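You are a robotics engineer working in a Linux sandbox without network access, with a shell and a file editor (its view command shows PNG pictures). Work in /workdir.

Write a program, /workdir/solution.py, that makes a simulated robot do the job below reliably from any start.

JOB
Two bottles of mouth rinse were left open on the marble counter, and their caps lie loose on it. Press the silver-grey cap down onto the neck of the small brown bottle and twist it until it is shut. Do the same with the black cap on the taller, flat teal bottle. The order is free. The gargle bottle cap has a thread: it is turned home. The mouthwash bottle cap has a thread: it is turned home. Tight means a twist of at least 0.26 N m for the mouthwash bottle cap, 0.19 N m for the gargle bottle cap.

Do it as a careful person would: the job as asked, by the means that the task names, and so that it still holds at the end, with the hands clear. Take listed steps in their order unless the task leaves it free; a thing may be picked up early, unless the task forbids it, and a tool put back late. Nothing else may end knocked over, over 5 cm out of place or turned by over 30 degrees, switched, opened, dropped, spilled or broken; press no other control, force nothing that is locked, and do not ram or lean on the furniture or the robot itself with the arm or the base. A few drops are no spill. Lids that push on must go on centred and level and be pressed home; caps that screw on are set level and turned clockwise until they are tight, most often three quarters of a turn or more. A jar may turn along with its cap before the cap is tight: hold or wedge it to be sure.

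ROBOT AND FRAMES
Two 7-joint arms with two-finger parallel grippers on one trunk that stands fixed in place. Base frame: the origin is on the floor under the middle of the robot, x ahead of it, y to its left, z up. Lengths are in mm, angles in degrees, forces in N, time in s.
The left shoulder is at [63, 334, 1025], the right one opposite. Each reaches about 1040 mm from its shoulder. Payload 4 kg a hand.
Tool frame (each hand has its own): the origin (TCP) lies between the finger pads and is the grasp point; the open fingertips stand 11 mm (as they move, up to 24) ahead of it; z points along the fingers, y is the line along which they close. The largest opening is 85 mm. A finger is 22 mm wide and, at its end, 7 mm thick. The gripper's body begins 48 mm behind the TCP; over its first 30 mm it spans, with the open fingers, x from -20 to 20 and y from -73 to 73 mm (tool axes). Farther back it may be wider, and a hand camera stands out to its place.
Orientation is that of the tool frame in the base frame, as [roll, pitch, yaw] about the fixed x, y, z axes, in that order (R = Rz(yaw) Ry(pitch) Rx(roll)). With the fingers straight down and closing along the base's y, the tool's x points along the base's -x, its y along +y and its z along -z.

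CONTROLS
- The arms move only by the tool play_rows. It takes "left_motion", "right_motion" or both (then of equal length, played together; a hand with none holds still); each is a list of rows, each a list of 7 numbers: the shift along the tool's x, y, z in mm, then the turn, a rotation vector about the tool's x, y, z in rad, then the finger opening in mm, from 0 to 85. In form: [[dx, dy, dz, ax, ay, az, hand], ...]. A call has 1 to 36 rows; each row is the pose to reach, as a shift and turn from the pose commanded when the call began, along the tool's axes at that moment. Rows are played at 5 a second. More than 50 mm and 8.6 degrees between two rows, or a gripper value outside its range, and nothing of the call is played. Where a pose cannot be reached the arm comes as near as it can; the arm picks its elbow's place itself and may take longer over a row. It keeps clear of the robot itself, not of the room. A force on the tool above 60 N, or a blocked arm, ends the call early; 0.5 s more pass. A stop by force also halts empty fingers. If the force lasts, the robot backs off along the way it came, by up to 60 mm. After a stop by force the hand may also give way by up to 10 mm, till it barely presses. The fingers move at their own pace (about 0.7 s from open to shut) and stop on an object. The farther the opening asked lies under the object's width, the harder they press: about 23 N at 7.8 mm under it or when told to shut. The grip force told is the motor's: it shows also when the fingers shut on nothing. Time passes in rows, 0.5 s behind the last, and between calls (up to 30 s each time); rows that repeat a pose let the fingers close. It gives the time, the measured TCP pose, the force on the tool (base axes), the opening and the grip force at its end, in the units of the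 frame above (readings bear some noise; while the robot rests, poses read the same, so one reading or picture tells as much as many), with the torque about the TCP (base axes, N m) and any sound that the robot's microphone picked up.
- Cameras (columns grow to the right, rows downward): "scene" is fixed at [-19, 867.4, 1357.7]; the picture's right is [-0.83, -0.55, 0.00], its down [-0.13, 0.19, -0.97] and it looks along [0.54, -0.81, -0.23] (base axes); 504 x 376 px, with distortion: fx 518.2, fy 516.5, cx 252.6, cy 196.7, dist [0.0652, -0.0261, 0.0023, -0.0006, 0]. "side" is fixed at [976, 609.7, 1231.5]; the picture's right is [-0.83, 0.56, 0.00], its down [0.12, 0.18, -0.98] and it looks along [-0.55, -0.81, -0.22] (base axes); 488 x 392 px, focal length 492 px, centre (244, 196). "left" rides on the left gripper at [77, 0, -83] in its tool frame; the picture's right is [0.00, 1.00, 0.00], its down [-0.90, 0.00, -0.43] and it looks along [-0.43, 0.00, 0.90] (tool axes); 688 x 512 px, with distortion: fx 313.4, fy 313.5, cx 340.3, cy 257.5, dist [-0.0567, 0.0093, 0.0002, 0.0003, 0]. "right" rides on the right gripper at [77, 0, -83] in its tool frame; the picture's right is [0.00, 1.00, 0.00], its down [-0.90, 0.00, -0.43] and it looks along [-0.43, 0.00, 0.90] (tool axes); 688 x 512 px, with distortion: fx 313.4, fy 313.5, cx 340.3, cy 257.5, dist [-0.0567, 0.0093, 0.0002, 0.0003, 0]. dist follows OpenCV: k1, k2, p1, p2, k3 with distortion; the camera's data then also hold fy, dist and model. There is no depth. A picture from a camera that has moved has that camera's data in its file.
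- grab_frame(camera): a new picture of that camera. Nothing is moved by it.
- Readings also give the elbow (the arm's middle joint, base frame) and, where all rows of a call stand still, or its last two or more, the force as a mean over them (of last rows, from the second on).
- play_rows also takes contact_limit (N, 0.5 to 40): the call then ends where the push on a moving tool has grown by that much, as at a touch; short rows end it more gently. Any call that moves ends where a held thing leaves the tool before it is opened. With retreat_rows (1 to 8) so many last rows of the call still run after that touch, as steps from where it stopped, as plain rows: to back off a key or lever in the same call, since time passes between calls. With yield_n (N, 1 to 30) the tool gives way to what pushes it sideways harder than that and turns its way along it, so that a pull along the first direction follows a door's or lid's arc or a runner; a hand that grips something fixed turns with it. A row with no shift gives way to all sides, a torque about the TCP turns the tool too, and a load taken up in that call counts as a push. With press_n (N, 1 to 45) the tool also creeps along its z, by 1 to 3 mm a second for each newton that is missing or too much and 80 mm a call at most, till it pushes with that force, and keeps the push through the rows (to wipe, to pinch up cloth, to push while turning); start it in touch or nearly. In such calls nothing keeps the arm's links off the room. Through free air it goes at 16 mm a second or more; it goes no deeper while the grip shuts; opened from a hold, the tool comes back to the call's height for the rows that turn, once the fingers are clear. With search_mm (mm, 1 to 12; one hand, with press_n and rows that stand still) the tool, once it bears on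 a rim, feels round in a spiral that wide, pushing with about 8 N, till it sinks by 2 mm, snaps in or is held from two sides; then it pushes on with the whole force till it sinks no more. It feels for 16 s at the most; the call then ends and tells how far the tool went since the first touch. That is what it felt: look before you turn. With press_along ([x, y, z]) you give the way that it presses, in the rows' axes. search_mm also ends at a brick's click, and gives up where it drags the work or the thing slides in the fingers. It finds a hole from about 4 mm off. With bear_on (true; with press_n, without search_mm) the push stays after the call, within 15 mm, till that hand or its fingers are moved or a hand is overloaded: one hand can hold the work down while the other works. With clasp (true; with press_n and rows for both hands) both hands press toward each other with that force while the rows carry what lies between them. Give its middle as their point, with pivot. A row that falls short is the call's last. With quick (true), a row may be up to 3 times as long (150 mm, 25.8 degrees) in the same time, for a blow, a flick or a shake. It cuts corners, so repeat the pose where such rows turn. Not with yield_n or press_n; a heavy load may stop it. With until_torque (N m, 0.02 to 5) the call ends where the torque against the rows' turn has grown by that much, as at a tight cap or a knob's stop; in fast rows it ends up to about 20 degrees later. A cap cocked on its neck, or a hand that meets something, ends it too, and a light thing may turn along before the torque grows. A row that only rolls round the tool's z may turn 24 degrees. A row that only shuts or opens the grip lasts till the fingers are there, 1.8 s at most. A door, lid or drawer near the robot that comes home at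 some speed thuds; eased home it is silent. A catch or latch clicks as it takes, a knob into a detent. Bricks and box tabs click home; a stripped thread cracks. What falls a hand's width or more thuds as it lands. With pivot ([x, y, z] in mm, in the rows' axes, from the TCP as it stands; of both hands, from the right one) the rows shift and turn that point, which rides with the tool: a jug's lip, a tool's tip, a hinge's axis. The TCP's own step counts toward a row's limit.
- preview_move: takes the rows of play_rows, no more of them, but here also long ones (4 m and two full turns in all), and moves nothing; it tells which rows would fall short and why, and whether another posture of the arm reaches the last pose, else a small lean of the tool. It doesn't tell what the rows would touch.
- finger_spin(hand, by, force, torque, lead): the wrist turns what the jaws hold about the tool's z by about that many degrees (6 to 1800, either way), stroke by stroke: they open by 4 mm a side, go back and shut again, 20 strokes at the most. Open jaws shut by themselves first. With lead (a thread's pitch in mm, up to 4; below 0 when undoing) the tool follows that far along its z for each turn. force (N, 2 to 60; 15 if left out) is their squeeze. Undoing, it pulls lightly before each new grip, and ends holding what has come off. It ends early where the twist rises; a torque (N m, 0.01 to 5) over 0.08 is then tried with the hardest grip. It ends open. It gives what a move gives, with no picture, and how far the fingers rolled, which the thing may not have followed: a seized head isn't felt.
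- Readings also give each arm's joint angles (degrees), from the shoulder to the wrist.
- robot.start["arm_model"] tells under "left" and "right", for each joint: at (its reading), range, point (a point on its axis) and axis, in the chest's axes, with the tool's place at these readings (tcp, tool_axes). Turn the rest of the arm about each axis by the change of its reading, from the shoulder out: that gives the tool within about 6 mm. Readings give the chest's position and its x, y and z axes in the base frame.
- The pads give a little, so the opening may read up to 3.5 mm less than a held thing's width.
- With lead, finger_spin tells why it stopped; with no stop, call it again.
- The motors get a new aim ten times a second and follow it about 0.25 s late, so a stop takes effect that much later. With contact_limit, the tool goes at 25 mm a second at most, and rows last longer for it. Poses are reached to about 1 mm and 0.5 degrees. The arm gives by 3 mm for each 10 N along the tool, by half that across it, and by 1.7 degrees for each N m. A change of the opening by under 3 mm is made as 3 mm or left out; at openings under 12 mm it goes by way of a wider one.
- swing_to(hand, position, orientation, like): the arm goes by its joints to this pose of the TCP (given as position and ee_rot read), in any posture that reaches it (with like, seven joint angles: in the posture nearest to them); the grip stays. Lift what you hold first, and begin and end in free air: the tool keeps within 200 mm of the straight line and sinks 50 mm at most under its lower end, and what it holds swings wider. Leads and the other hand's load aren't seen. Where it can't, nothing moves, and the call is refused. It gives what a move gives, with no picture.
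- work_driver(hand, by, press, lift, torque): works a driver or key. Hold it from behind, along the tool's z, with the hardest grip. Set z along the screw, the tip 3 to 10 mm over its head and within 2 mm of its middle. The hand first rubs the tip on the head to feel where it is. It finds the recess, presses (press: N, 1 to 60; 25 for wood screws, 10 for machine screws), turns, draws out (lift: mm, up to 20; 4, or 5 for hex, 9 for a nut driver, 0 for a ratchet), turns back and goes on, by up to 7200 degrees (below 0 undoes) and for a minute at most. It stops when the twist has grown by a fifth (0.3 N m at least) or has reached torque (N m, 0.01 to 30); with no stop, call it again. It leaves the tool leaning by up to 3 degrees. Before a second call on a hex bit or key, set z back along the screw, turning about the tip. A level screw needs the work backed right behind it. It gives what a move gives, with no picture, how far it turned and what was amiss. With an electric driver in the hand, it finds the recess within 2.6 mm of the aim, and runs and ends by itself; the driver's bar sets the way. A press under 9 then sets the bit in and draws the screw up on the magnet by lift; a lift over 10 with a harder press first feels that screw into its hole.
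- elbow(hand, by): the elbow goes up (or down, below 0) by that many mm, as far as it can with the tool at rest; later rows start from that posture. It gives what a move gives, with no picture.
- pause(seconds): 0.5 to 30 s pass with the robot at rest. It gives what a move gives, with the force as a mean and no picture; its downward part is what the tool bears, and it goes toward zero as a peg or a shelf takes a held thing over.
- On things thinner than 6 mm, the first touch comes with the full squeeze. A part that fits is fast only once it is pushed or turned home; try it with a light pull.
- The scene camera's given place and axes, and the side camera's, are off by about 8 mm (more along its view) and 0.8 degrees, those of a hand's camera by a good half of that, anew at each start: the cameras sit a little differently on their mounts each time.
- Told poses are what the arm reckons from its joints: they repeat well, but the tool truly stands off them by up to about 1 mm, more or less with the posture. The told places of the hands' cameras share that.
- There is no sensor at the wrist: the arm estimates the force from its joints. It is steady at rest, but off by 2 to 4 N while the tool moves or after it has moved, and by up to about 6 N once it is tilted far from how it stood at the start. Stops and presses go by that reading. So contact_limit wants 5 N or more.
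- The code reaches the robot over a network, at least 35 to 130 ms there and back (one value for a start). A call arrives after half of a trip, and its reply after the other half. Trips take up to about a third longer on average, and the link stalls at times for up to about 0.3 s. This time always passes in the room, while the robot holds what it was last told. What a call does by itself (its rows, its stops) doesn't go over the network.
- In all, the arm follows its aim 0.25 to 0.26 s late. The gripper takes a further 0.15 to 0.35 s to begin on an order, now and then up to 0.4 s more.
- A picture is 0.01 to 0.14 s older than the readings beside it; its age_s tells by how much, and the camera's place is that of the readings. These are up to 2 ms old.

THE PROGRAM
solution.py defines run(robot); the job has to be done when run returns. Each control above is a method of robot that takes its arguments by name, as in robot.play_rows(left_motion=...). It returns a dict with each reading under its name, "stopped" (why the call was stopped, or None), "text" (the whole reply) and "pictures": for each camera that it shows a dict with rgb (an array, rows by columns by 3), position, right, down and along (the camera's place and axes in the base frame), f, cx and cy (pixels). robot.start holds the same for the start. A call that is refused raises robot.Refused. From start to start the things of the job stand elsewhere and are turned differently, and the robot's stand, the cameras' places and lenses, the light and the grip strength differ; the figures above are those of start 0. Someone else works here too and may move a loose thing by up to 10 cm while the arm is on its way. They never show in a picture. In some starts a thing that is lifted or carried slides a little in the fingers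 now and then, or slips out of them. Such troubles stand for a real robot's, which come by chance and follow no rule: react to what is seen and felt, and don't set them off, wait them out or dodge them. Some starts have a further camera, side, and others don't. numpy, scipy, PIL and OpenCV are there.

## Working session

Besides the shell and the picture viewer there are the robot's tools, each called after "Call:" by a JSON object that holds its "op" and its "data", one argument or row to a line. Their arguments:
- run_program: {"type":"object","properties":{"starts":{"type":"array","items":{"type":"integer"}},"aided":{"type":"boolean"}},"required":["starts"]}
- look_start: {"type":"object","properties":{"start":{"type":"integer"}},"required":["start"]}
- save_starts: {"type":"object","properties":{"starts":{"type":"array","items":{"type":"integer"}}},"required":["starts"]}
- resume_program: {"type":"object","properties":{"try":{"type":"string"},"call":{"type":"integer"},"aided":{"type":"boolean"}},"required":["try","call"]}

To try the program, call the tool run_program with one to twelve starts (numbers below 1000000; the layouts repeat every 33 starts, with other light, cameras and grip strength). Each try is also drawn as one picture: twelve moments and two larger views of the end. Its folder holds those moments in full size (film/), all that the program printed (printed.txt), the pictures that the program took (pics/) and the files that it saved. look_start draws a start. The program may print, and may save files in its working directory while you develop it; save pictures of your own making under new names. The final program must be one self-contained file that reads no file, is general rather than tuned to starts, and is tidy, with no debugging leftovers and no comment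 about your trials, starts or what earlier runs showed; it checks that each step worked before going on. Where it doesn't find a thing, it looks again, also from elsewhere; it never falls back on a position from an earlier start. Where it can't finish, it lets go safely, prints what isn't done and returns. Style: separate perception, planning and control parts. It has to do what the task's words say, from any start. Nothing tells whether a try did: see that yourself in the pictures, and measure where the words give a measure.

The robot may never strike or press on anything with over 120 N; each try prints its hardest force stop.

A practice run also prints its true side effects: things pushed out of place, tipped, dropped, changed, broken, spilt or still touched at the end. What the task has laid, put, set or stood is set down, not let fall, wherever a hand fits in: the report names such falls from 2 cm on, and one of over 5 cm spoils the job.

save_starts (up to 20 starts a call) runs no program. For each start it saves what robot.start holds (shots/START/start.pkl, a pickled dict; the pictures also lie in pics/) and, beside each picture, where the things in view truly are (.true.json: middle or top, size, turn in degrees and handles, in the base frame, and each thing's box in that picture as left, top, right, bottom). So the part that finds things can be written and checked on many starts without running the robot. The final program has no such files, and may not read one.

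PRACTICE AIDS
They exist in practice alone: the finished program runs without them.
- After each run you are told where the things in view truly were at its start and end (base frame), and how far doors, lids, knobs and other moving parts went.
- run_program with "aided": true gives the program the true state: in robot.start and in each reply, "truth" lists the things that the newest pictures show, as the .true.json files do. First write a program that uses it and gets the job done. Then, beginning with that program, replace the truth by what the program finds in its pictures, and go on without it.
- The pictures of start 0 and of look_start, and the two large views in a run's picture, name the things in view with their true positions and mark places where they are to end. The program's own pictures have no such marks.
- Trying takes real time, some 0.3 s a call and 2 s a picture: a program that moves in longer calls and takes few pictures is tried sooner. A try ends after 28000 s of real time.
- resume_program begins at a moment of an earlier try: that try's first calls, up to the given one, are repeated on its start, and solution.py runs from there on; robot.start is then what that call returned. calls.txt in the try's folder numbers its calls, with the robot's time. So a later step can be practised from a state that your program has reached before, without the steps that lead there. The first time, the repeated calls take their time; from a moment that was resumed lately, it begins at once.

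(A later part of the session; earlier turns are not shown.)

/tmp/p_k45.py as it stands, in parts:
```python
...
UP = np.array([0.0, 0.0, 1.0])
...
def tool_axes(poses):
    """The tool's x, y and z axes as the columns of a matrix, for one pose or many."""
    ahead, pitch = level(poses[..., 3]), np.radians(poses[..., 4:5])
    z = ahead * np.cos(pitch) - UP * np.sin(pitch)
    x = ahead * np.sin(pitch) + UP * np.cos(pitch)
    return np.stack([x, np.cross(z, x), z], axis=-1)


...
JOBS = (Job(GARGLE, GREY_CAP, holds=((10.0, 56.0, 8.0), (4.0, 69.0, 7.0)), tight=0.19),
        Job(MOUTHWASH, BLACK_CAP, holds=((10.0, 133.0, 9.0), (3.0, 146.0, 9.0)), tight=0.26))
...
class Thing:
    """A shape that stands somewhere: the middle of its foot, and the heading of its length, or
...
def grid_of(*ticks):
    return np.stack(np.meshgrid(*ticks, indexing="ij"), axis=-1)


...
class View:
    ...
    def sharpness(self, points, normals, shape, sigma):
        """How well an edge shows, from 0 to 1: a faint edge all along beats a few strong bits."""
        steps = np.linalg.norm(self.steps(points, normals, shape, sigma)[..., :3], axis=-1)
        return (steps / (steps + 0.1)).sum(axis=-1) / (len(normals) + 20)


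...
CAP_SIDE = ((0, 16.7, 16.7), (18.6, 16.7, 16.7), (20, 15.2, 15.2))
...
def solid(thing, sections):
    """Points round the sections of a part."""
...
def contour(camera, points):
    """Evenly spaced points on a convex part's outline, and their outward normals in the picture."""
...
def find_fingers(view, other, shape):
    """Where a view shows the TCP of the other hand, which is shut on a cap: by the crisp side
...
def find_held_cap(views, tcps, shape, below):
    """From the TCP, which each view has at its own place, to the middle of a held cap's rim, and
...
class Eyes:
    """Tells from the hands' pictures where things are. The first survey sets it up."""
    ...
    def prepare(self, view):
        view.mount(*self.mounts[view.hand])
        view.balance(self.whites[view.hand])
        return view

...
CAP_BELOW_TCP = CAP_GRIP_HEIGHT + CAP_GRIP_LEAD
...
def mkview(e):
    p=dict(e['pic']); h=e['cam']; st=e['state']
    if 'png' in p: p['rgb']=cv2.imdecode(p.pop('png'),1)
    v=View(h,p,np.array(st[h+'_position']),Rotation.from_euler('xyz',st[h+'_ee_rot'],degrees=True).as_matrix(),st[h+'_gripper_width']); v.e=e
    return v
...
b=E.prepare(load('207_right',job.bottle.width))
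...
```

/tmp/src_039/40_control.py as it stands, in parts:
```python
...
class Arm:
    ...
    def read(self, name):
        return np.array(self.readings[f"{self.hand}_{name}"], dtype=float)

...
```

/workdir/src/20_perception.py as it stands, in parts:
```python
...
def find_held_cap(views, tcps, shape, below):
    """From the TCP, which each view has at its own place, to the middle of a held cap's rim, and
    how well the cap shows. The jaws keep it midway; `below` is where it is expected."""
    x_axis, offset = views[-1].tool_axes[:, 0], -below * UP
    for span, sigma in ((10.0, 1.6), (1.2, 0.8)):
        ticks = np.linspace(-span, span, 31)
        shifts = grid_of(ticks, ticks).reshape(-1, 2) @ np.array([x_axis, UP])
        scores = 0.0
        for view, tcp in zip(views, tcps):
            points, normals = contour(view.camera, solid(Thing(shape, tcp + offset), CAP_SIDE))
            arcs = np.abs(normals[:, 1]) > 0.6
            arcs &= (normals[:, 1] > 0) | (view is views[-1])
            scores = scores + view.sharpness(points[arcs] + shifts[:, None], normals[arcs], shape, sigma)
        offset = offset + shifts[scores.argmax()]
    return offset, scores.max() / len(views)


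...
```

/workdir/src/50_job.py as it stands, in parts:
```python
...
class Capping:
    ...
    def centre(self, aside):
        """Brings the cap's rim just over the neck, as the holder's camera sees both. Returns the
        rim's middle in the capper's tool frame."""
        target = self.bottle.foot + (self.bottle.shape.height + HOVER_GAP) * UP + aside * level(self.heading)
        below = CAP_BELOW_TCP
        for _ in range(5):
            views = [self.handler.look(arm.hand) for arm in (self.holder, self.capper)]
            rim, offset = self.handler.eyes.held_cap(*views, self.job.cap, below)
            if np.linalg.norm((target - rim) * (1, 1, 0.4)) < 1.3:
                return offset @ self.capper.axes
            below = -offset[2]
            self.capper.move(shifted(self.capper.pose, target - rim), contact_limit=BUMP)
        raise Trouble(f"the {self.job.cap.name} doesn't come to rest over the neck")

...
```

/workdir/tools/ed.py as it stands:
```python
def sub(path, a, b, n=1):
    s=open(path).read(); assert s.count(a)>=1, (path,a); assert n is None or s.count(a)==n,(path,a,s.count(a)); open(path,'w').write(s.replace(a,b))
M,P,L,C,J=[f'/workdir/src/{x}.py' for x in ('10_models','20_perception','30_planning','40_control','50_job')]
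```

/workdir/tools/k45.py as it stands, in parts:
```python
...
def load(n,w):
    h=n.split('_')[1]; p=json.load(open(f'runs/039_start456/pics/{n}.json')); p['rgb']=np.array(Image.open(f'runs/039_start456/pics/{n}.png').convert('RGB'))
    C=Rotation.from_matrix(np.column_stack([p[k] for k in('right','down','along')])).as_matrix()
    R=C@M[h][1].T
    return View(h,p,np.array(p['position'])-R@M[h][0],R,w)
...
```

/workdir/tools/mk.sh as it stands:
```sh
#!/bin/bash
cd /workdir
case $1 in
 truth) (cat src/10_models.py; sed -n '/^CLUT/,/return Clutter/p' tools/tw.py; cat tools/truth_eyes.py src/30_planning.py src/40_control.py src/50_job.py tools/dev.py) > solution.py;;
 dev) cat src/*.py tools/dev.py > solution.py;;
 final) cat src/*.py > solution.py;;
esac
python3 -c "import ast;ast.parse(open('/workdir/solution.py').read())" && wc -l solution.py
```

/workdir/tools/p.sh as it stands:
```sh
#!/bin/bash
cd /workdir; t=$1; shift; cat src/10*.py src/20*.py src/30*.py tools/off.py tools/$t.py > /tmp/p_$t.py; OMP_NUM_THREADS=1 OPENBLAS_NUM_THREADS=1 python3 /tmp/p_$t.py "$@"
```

View /workdir/view/c456.png

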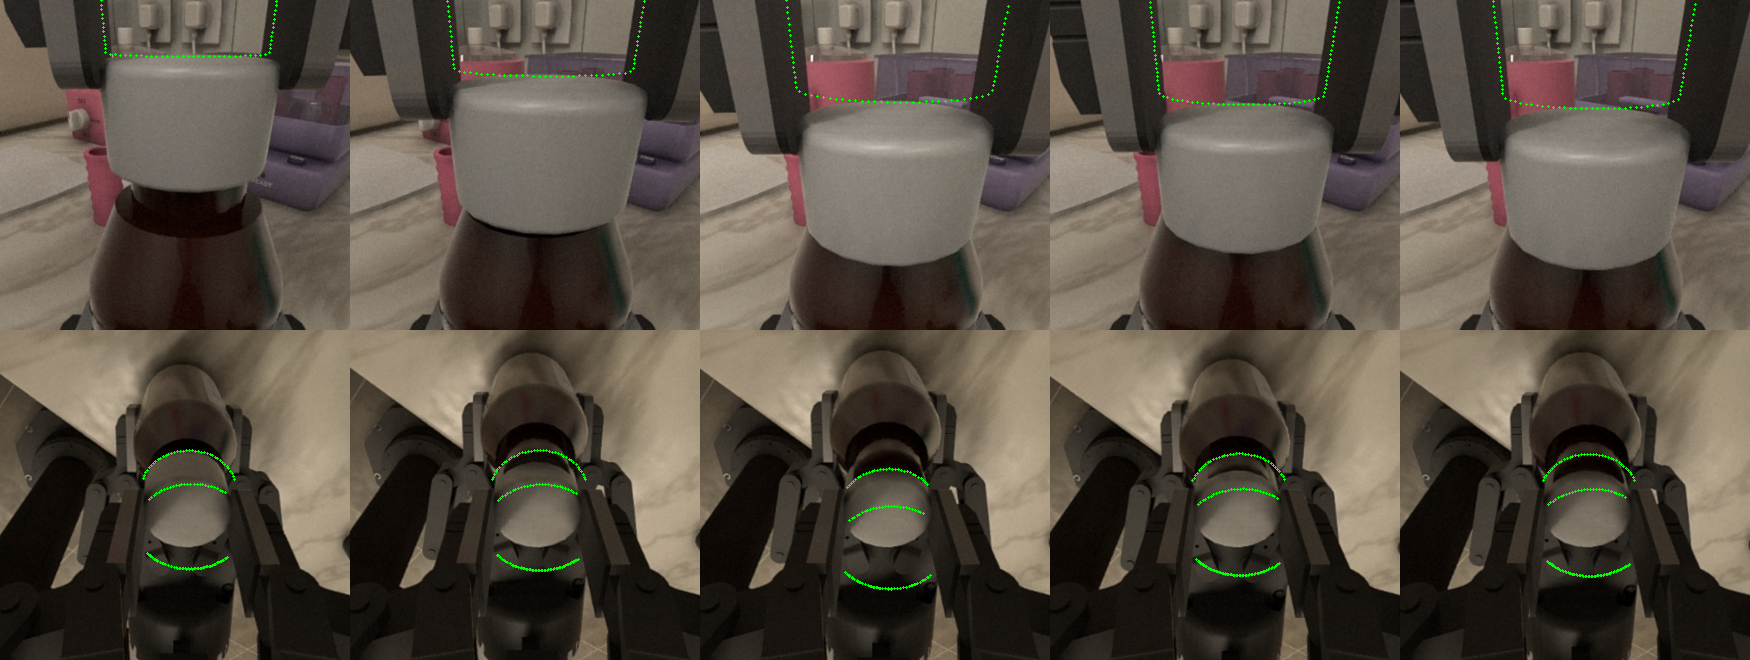

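```bash
cd /workdir && ls -la /tmp/centre_*.pkl && python3 - <<'E'
exec(open('/workdir/tools/ed.py').read())
sub(P,'''    how well the cap shows. The jaws keep it midway; `below` is where it is expected."""
    x_axis, offset = views[-1].tool_axes[:, 0], -below * UP
    for span, sigma in ((10.0, 1.6), (1.2, 0.8)):
        ticks = np.linspace(-span, span, 31)
        shifts = grid_of(ticks, ticks).reshape(-1, 2) @ np.array([x_axis, UP])
''','''    how well the cap shows. The jaws keep it midway; it was gripped `below` the TCP, and may have
    slid down to the very fingertips."""
    x_axis, offset = views[-1].tool_axes[:, 0], -below * UP
    for span, slide, sigma in ((10.0, 8.0, 1.6), (1.2, 0.0, 0.8)):
        ticks = np.linspace(-span, span, 31)
        heights = np.linspace(-span - slide, span, 31 + round(15 * slide / span))
        shifts = grid_of(ticks, heights).reshape(-1, 2) @ np.array([x_axis, UP])
''')
sub(J,'''        below = CAP_BELOW_TCP
        for _ in range(5):''','''        for _ in range(5):''')
sub(J,'self.job.cap, below)','self.job.cap, CAP_BELOW_TCP)')
sub(J,'''            below = -offset[2]
''','')
E
diff -r /tmp/src_039 src
cat > tools/k46.py <<'E'
def old(views, tcps, shape, below):
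    x_axis, offset = views[-1].tool_axes[:, 0], -below * UP
    for span, sigma in ((10.0, 1.6), (1.2, 0.8)):
        ticks = np.linspace(-span, span, 31)
        shifts = grid_of(ticks, ticks).reshape(-1, 2) @ np.array([x_axis, UP])
        scores = 0.0
        for view, tcp in zip(views, tcps):
            points, normals = contour(view.camera, solid(Thing(shape, tcp + offset), CAP_SIDE))
            arcs = np.abs(normals[:, 1]) > 0.6
            arcs &= (normals[:, 1] > 0) | (view is views[-1])
            scores = scores + view.sharpness(points[arcs] + shifts[:, None], normals[arcs], shape, sigma)
        offset = offset + shifts[scores.argmax()]
    return offset, scores.max() / len(views)
D={}
for k in 'abc': D.update(pickle.load(open(f'/tmp/centre_{k}.pkl','rb')))
n=d=0; zs=[]
for run,(cal,items) in D.items():
    E=Eyes(); E.mounts,E.whites,E.plane,E.edge=cal
    for e,e2,j,seen,tb,T in items:
        job=JOBS[j]; a,b=E.prepare(mkview(e)),E.prepare(mkview(e2))
        if b.opening>40: continue
        tcp=find_fingers(a,b,job.cap)
        o,s=old([a,b],[tcp,b.tool_position],job.cap,26.0); o2,s2=find_held_cap([a,b],[tcp,b.tool_position],job.cap,26.0)
        n+=1; zs.append(-o2[2])
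        if np.abs(o-o2).max()>0.01:
            d+=1; tr=np.array(T[job.cap.name]['centre'])-10*UP-b.tool_position if job.cap.name in T else None
            print(run,e['n'],j,o,'%.2f'%s,o2,'%.2f'%s2,'true',tr)
print(n,'pairs',d,'differ; below range',min(zs),max(zs))
E
(time timeout 100 tools/p.sh k46) 2>&1 & timeout 60 tools/p.sh k45 | grep -v '^   '; wait
```

```text
-rw-r--r-- 1 agent agent 50980814 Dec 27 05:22 /tmp/centre_a.pkl
-rw-r--r-- 1 agent agent 40437851 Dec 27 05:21 /tmp/centre_b.pkl
-rw-r--r-- 1 agent agent 86027981 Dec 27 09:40 /tmp/centre_c.pkl
diff -r /tmp/src_039/20_perception.py src/20_perception.py
449c449,450
<     how well the cap shows. The jaws keep it midway; `below` is where it is expected."""
---
>     how well the cap shows. The jaws keep it midway; it was gripped `below` the TCP, and may have
>     slid down to the very fingertips."""
451c452
<     for span, sigma in ((10.0, 1.6), (1.2, 0.8)):
---
>     for span, slide, sigma in ((10.0, 8.0, 1.6), (1.2, 0.0, 0.8)):
453c454,455
<         shifts = grid_of(ticks, ticks).reshape(-1, 2) @ np.array([x_axis, UP])
---
>         heights = np.linspace(-span - slide, span, 31 + round(15 * slide / span))
>         shifts = grid_of(ticks, heights).reshape(-1, 2) @ np.array([x_axis, UP])
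diff -r /tmp/src_039/50_job.py src/50_job.py
246d245
<         below = CAP_BELOW_TCP
249c248
<             rim, offset = self.handler.eyes.held_cap(*views, self.job.cap, below)
---
>             rim, offset = self.handler.eyes.held_cap(*views, self.job.cap, CAP_BELOW_TCP)
252d250
<             below = -offset[2]
gargle bottle cap 34 54
227 tool [ 646.68   59.54 1006.15] fingers [-1.5  0.6  0. ] off(tool) [ 0.3   0.08 39.07] score 0.53 rim [645.36  60.3  967.09]
232 tool [ 640.49   53.23 1002.76] fingers [-1.23  0.83  0.  ] off(tool) [ 0.49  0.07 38.99] score 0.50 rim [639.58  54.33 963.77]
237 tool [638.58  51.94 997.86] fingers [-1.16  0.92  0.  ] off(tool) [ 0.57  0.08 38.75] score 0.50 rim [637.8   53.19 959.11]
243 tool [642.85  55.24 996.61] fingers [-1.32  0.84  0.  ] off(tool) [ 0.44  0.07 38.75] score 0.47 rim [641.83  56.34 957.86]
248 tool [638.77  52.05 996.47] fingers [-1.05  1.23  0.  ] off(tool) [ 0.42  0.01 38.75] score 0.48 rim [638.11  53.61 957.72]
148 pairs 0 differ; below range 24.001442804782474 29.33379875423091

real	0m34.381s
user	0m32.957s
sys	0m0.666s
```

```bash
cd /workdir && python3 - <<'E'
exec(open('/workdir/tools/ed.py').read())
sub(P,'''    for span, slide, sigma in ((10.0, 8.0, 1.6), (1.2, 0.0, 0.8)):
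        ticks = np.linspace(-span, span, 31)
        heights = np.linspace(-span - slide, span, 31 + round(15 * slide / span))
        shifts = grid_of(ticks, heights).reshape(-1, 2) @ np.array([x_axis, UP])
''','''    for step, lowest, sigma in ((2 / 3, -27, 1.6), (0.08, -15, 0.8)):
        ticks = grid_of(np.arange(-15, 16), np.arange(lowest, 16)).reshape(-1, 2)
        shifts = step * ticks @ np.array([x_axis, UP])
''')
E
timeout 100 tools/p.sh k46 2>&1 & timeout 60 tools/p.sh k45 | grep -v '^   '; wait; tools/mk.sh final; awk 'length>120' solution.py; diff /tmp/solution_039.py solution.py; cp solution.py /tmp/solution_040.py
```

```text
gargle bottle cap 34 54
227 tool [ 646.68   59.54 1006.15] fingers [-1.5  0.6  0. ] off(tool) [ 0.3   0.08 39.07] score 0.53 rim [645.36  60.3  967.09]
232 tool [ 640.49   53.23 1002.76] fingers [-1.23  0.83  0.  ] off(tool) [ 0.49  0.07 38.99] score 0.50 rim [639.58  54.33 963.77]
237 tool [638.58  51.94 997.86] fingers [-1.16  0.92  0.  ] off(tool) [ 0.57  0.08 38.75] score 0.50 rim [637.8   53.19 959.11]
243 tool [642.85  55.24 996.61] fingers [-1.32  0.84  0.  ] off(tool) [ 0.44  0.07 38.75] score 0.47 rim [641.83  56.34 957.86]
248 tool [638.77  52.05 996.47] fingers [-1.05  1.23  0.  ] off(tool) [ 0.42  0.01 38.75] score 0.48 rim [638.11  53.61 957.72]
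148 pairs 0 differ; below range 24.001442804782474 29.33379875423091
1961 solution.py
693c693,694
<     how well the cap shows. The jaws keep it midway; `below` is where it is expected."""
---
>     how well the cap shows. The jaws keep it midway; it was gripped `below` the TCP, and may have
>     slid down to the very fingertips."""
695,697c696,698
<     for span, sigma in ((10.0, 1.6), (1.2, 0.8)):
<         ticks = np.linspace(-span, span, 31)
<         shifts = grid_of(ticks, ticks).reshape(-1, 2) @ np.array([x_axis, UP])
---
>     for step, lowest, sigma in ((2 / 3, -27, 1.6), (0.08, -15, 0.8)):
>         ticks = grid_of(np.arange(-15, 16), np.arange(lowest, 16)).reshape(-1, 2)
>         shifts = step * ticks @ np.array([x_axis, UP])
1779d1779
<         below = CAP_BELOW_TCP
1782c1782
<             rim, offset = self.handler.eyes.held_cap(*views, self.job.cap, below)
---
>             rim, offset = self.handler.eyes.held_cap(*views, self.job.cap, CAP_BELOW_TCP)
1785d1784
<             below = -offset[2]
```

Call:
{"op": "run_program", "data": {
  "starts": [456,1234]
}}

```text
start 456: the program ran to its end; ended at 583 s after 389 calls; force stops 0; side effects: none; picture: runs/041_start456/film.png
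truly, at the start (base frame, mm): gargle bottle middle [767.0, 68.0, 904.0], turned 52.0 degrees; mouthwash bottle middle [770.0, -76.0, 945.0], turned -59.0 degrees
truly, at the end (base frame, mm): gargle bottle middle [769.0, 68.0, 904.0], turned 46.0 degrees; mouthwash bottle middle [771.0, -77.0, 945.0], turned -39.0 degrees; developer bottle pump middle [695.0, -415.0, 1044.0], slid to -0.0 (shut 0.0, open 12.0); developer bottle middle [700.0, -415.0, 934.0], turned -90.0 degrees; gargling cup middle [690.0, -575.0, 895.0], turned 180.0 degrees; face towel middle [712.0, 403.0, 853.0], its own corners [[613.0, 506.0, 853.0], [607.0, 309.0, 853.0], [806.0, 302.0, 853.0], [812.0, 500.0, 853.0]], 100% lying open
truly, parts that move: developer bottle pump slides from 0 (shut) to 12 (open) mm: -0 at the start, -0 to -0 on the way, -0 at the end; roller case button slides from 0 (shut) to 2 (open) mm: -0 at the start, -0 to -0 on the way, -0 at the end; roller case lid turns from 0 (shut) to 100 (open) degrees: -0 at the start, -0 to -0 on the way, -0 at the end; facial steamer switch turns from -7 (shut) to 7 (open) degrees: -7 at the start, -7 to -7 on the way, -7 at the end; wax warmer dial turns from 0 (shut) to 180 (open) degrees: 0 at the start, 0 to 0 on the way, 0 at the end; straightener arm turns from 0 (shut) to 9 (open) degrees: 9 at the start, 9 to 9 on the way, 9 at the end; straightener heat switch slides from 0 (shut) to 20 (open) mm: 0 at the start, 0 to 0 on the way, 0 at the end; kettle lid turns from 0 (shut) to 82 (open) degrees: -0 at the start, -0 to -0 on the way, -0 at the end
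the gargle bottle cap is tight: it has borne a twist of 0.41 N m
the mouthwash bottle cap is tight: it has borne a twist of 0.47 N m

start 1234: the program ran to its end; ended at 659 s after 440 calls; force stops 0; side effects: none; picture: runs/041_start1234/film.png
truly, at the start (base frame, mm): gargle bottle middle [785.0, 107.0, 904.0], turned 125.0 degrees; mouthwash bottle middle [802.0, -58.0, 945.0], turned 47.0 degrees
truly, at the end (base frame, mm): gargle bottle middle [784.0, 107.0, 904.0], turned 124.0 degrees; mouthwash bottle middle [803.0, -59.0, 945.0], turned 25.0 degrees; developer bottle pump middle [745.0, -415.0, 1044.0], slid to -0.0 (shut 0.0, open 12.0); developer bottle middle [750.0, -415.0, 934.0], turned -90.0 degrees; gargling cup middle [740.0, -575.0, 895.0], turned -180.0 degrees
truly, parts that move: developer bottle pump slides from 0 (shut) to 12 (open) mm: -0 at the start, -0 to -0 on the way, -0 at the end; roller case button slides from 0 (shut) to 2 (open) mm: -0 at the start, -0 to -0 on the way, -0 at the end; roller case lid turns from 0 (shut) to 100 (open) degrees: -0 at the start, -0 to -0 on the way, -0 at the end; wax warmer dial turns from 0 (shut) to 180 (open) degrees: 0 at the start, 0 to 0 on the way, 0 at the end; towel warmer button slides from 0 (shut) to 2 (open) mm: -0 at the start, -0 to -0 on the way, -0 at the end; straightener arm turns from 0 (shut) to 9 (open) degrees: 9 at the start, 9 to 9 on the way, 9 at the end; facial steamer switch turns from -7 (shut) to 7 (open) degrees: -7 at the start, -7 to -7 on the way, -7 at the end; kettle lid turns from 0 (shut) to 82 (open) degrees: -0 at the start, -0 to -0 on the way, -0 at the end
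the gargle bottle cap is tight: it has borne a twist of 0.36 N m
the mouthwash bottle cap is tight: it has borne a twist of 0.47 N m
```

```bash
cd /workdir && cmp solution.py runs/041_start1234/solution.py && echo "same as last run" && grep -nE "open\(|pickle|truth|import " solution.py; python3 - <<'E'
import glob
from PIL import Image, ImageDraw
sheet=Image.new('RGB',(2*688,512))
for i,s in enumerate([456,1234]):
    fs=sorted(glob.glob(f'runs/041_start{s}/pics/*_right.png'),key=lambda f:int(f.split('/')[-1].split('_')[0]))
    im=Image.open(fs[-3]).convert('RGB')
    ImageDraw.Draw(im).text((5,5),str(s),fill=(255,255,0))
    sheet.paste(im,(i*688,0))
sheet.save('view/end041.png')
E
```

```text
same as last run
10:import itertools
11:from dataclasses import dataclass, field, replace
12:from functools import cached_property, lru_cache
14:import cv2
15:import numpy as np
16:from scipy import ndimage, optimize
17:from scipy.spatial.transform import Rotation
```

View /workdir/view/end041.png

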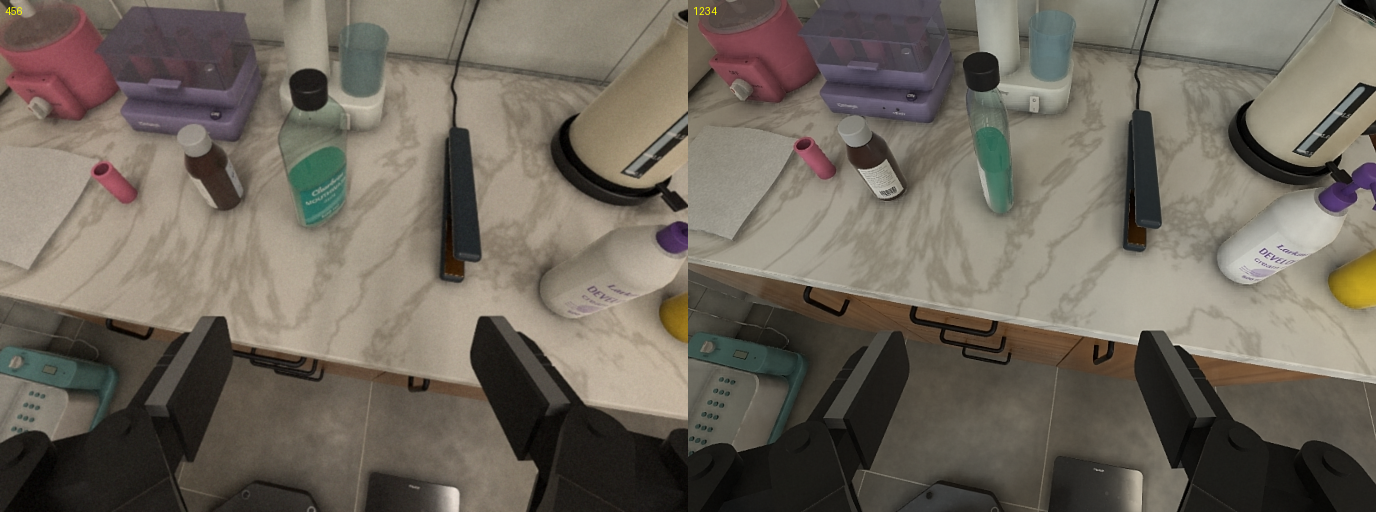

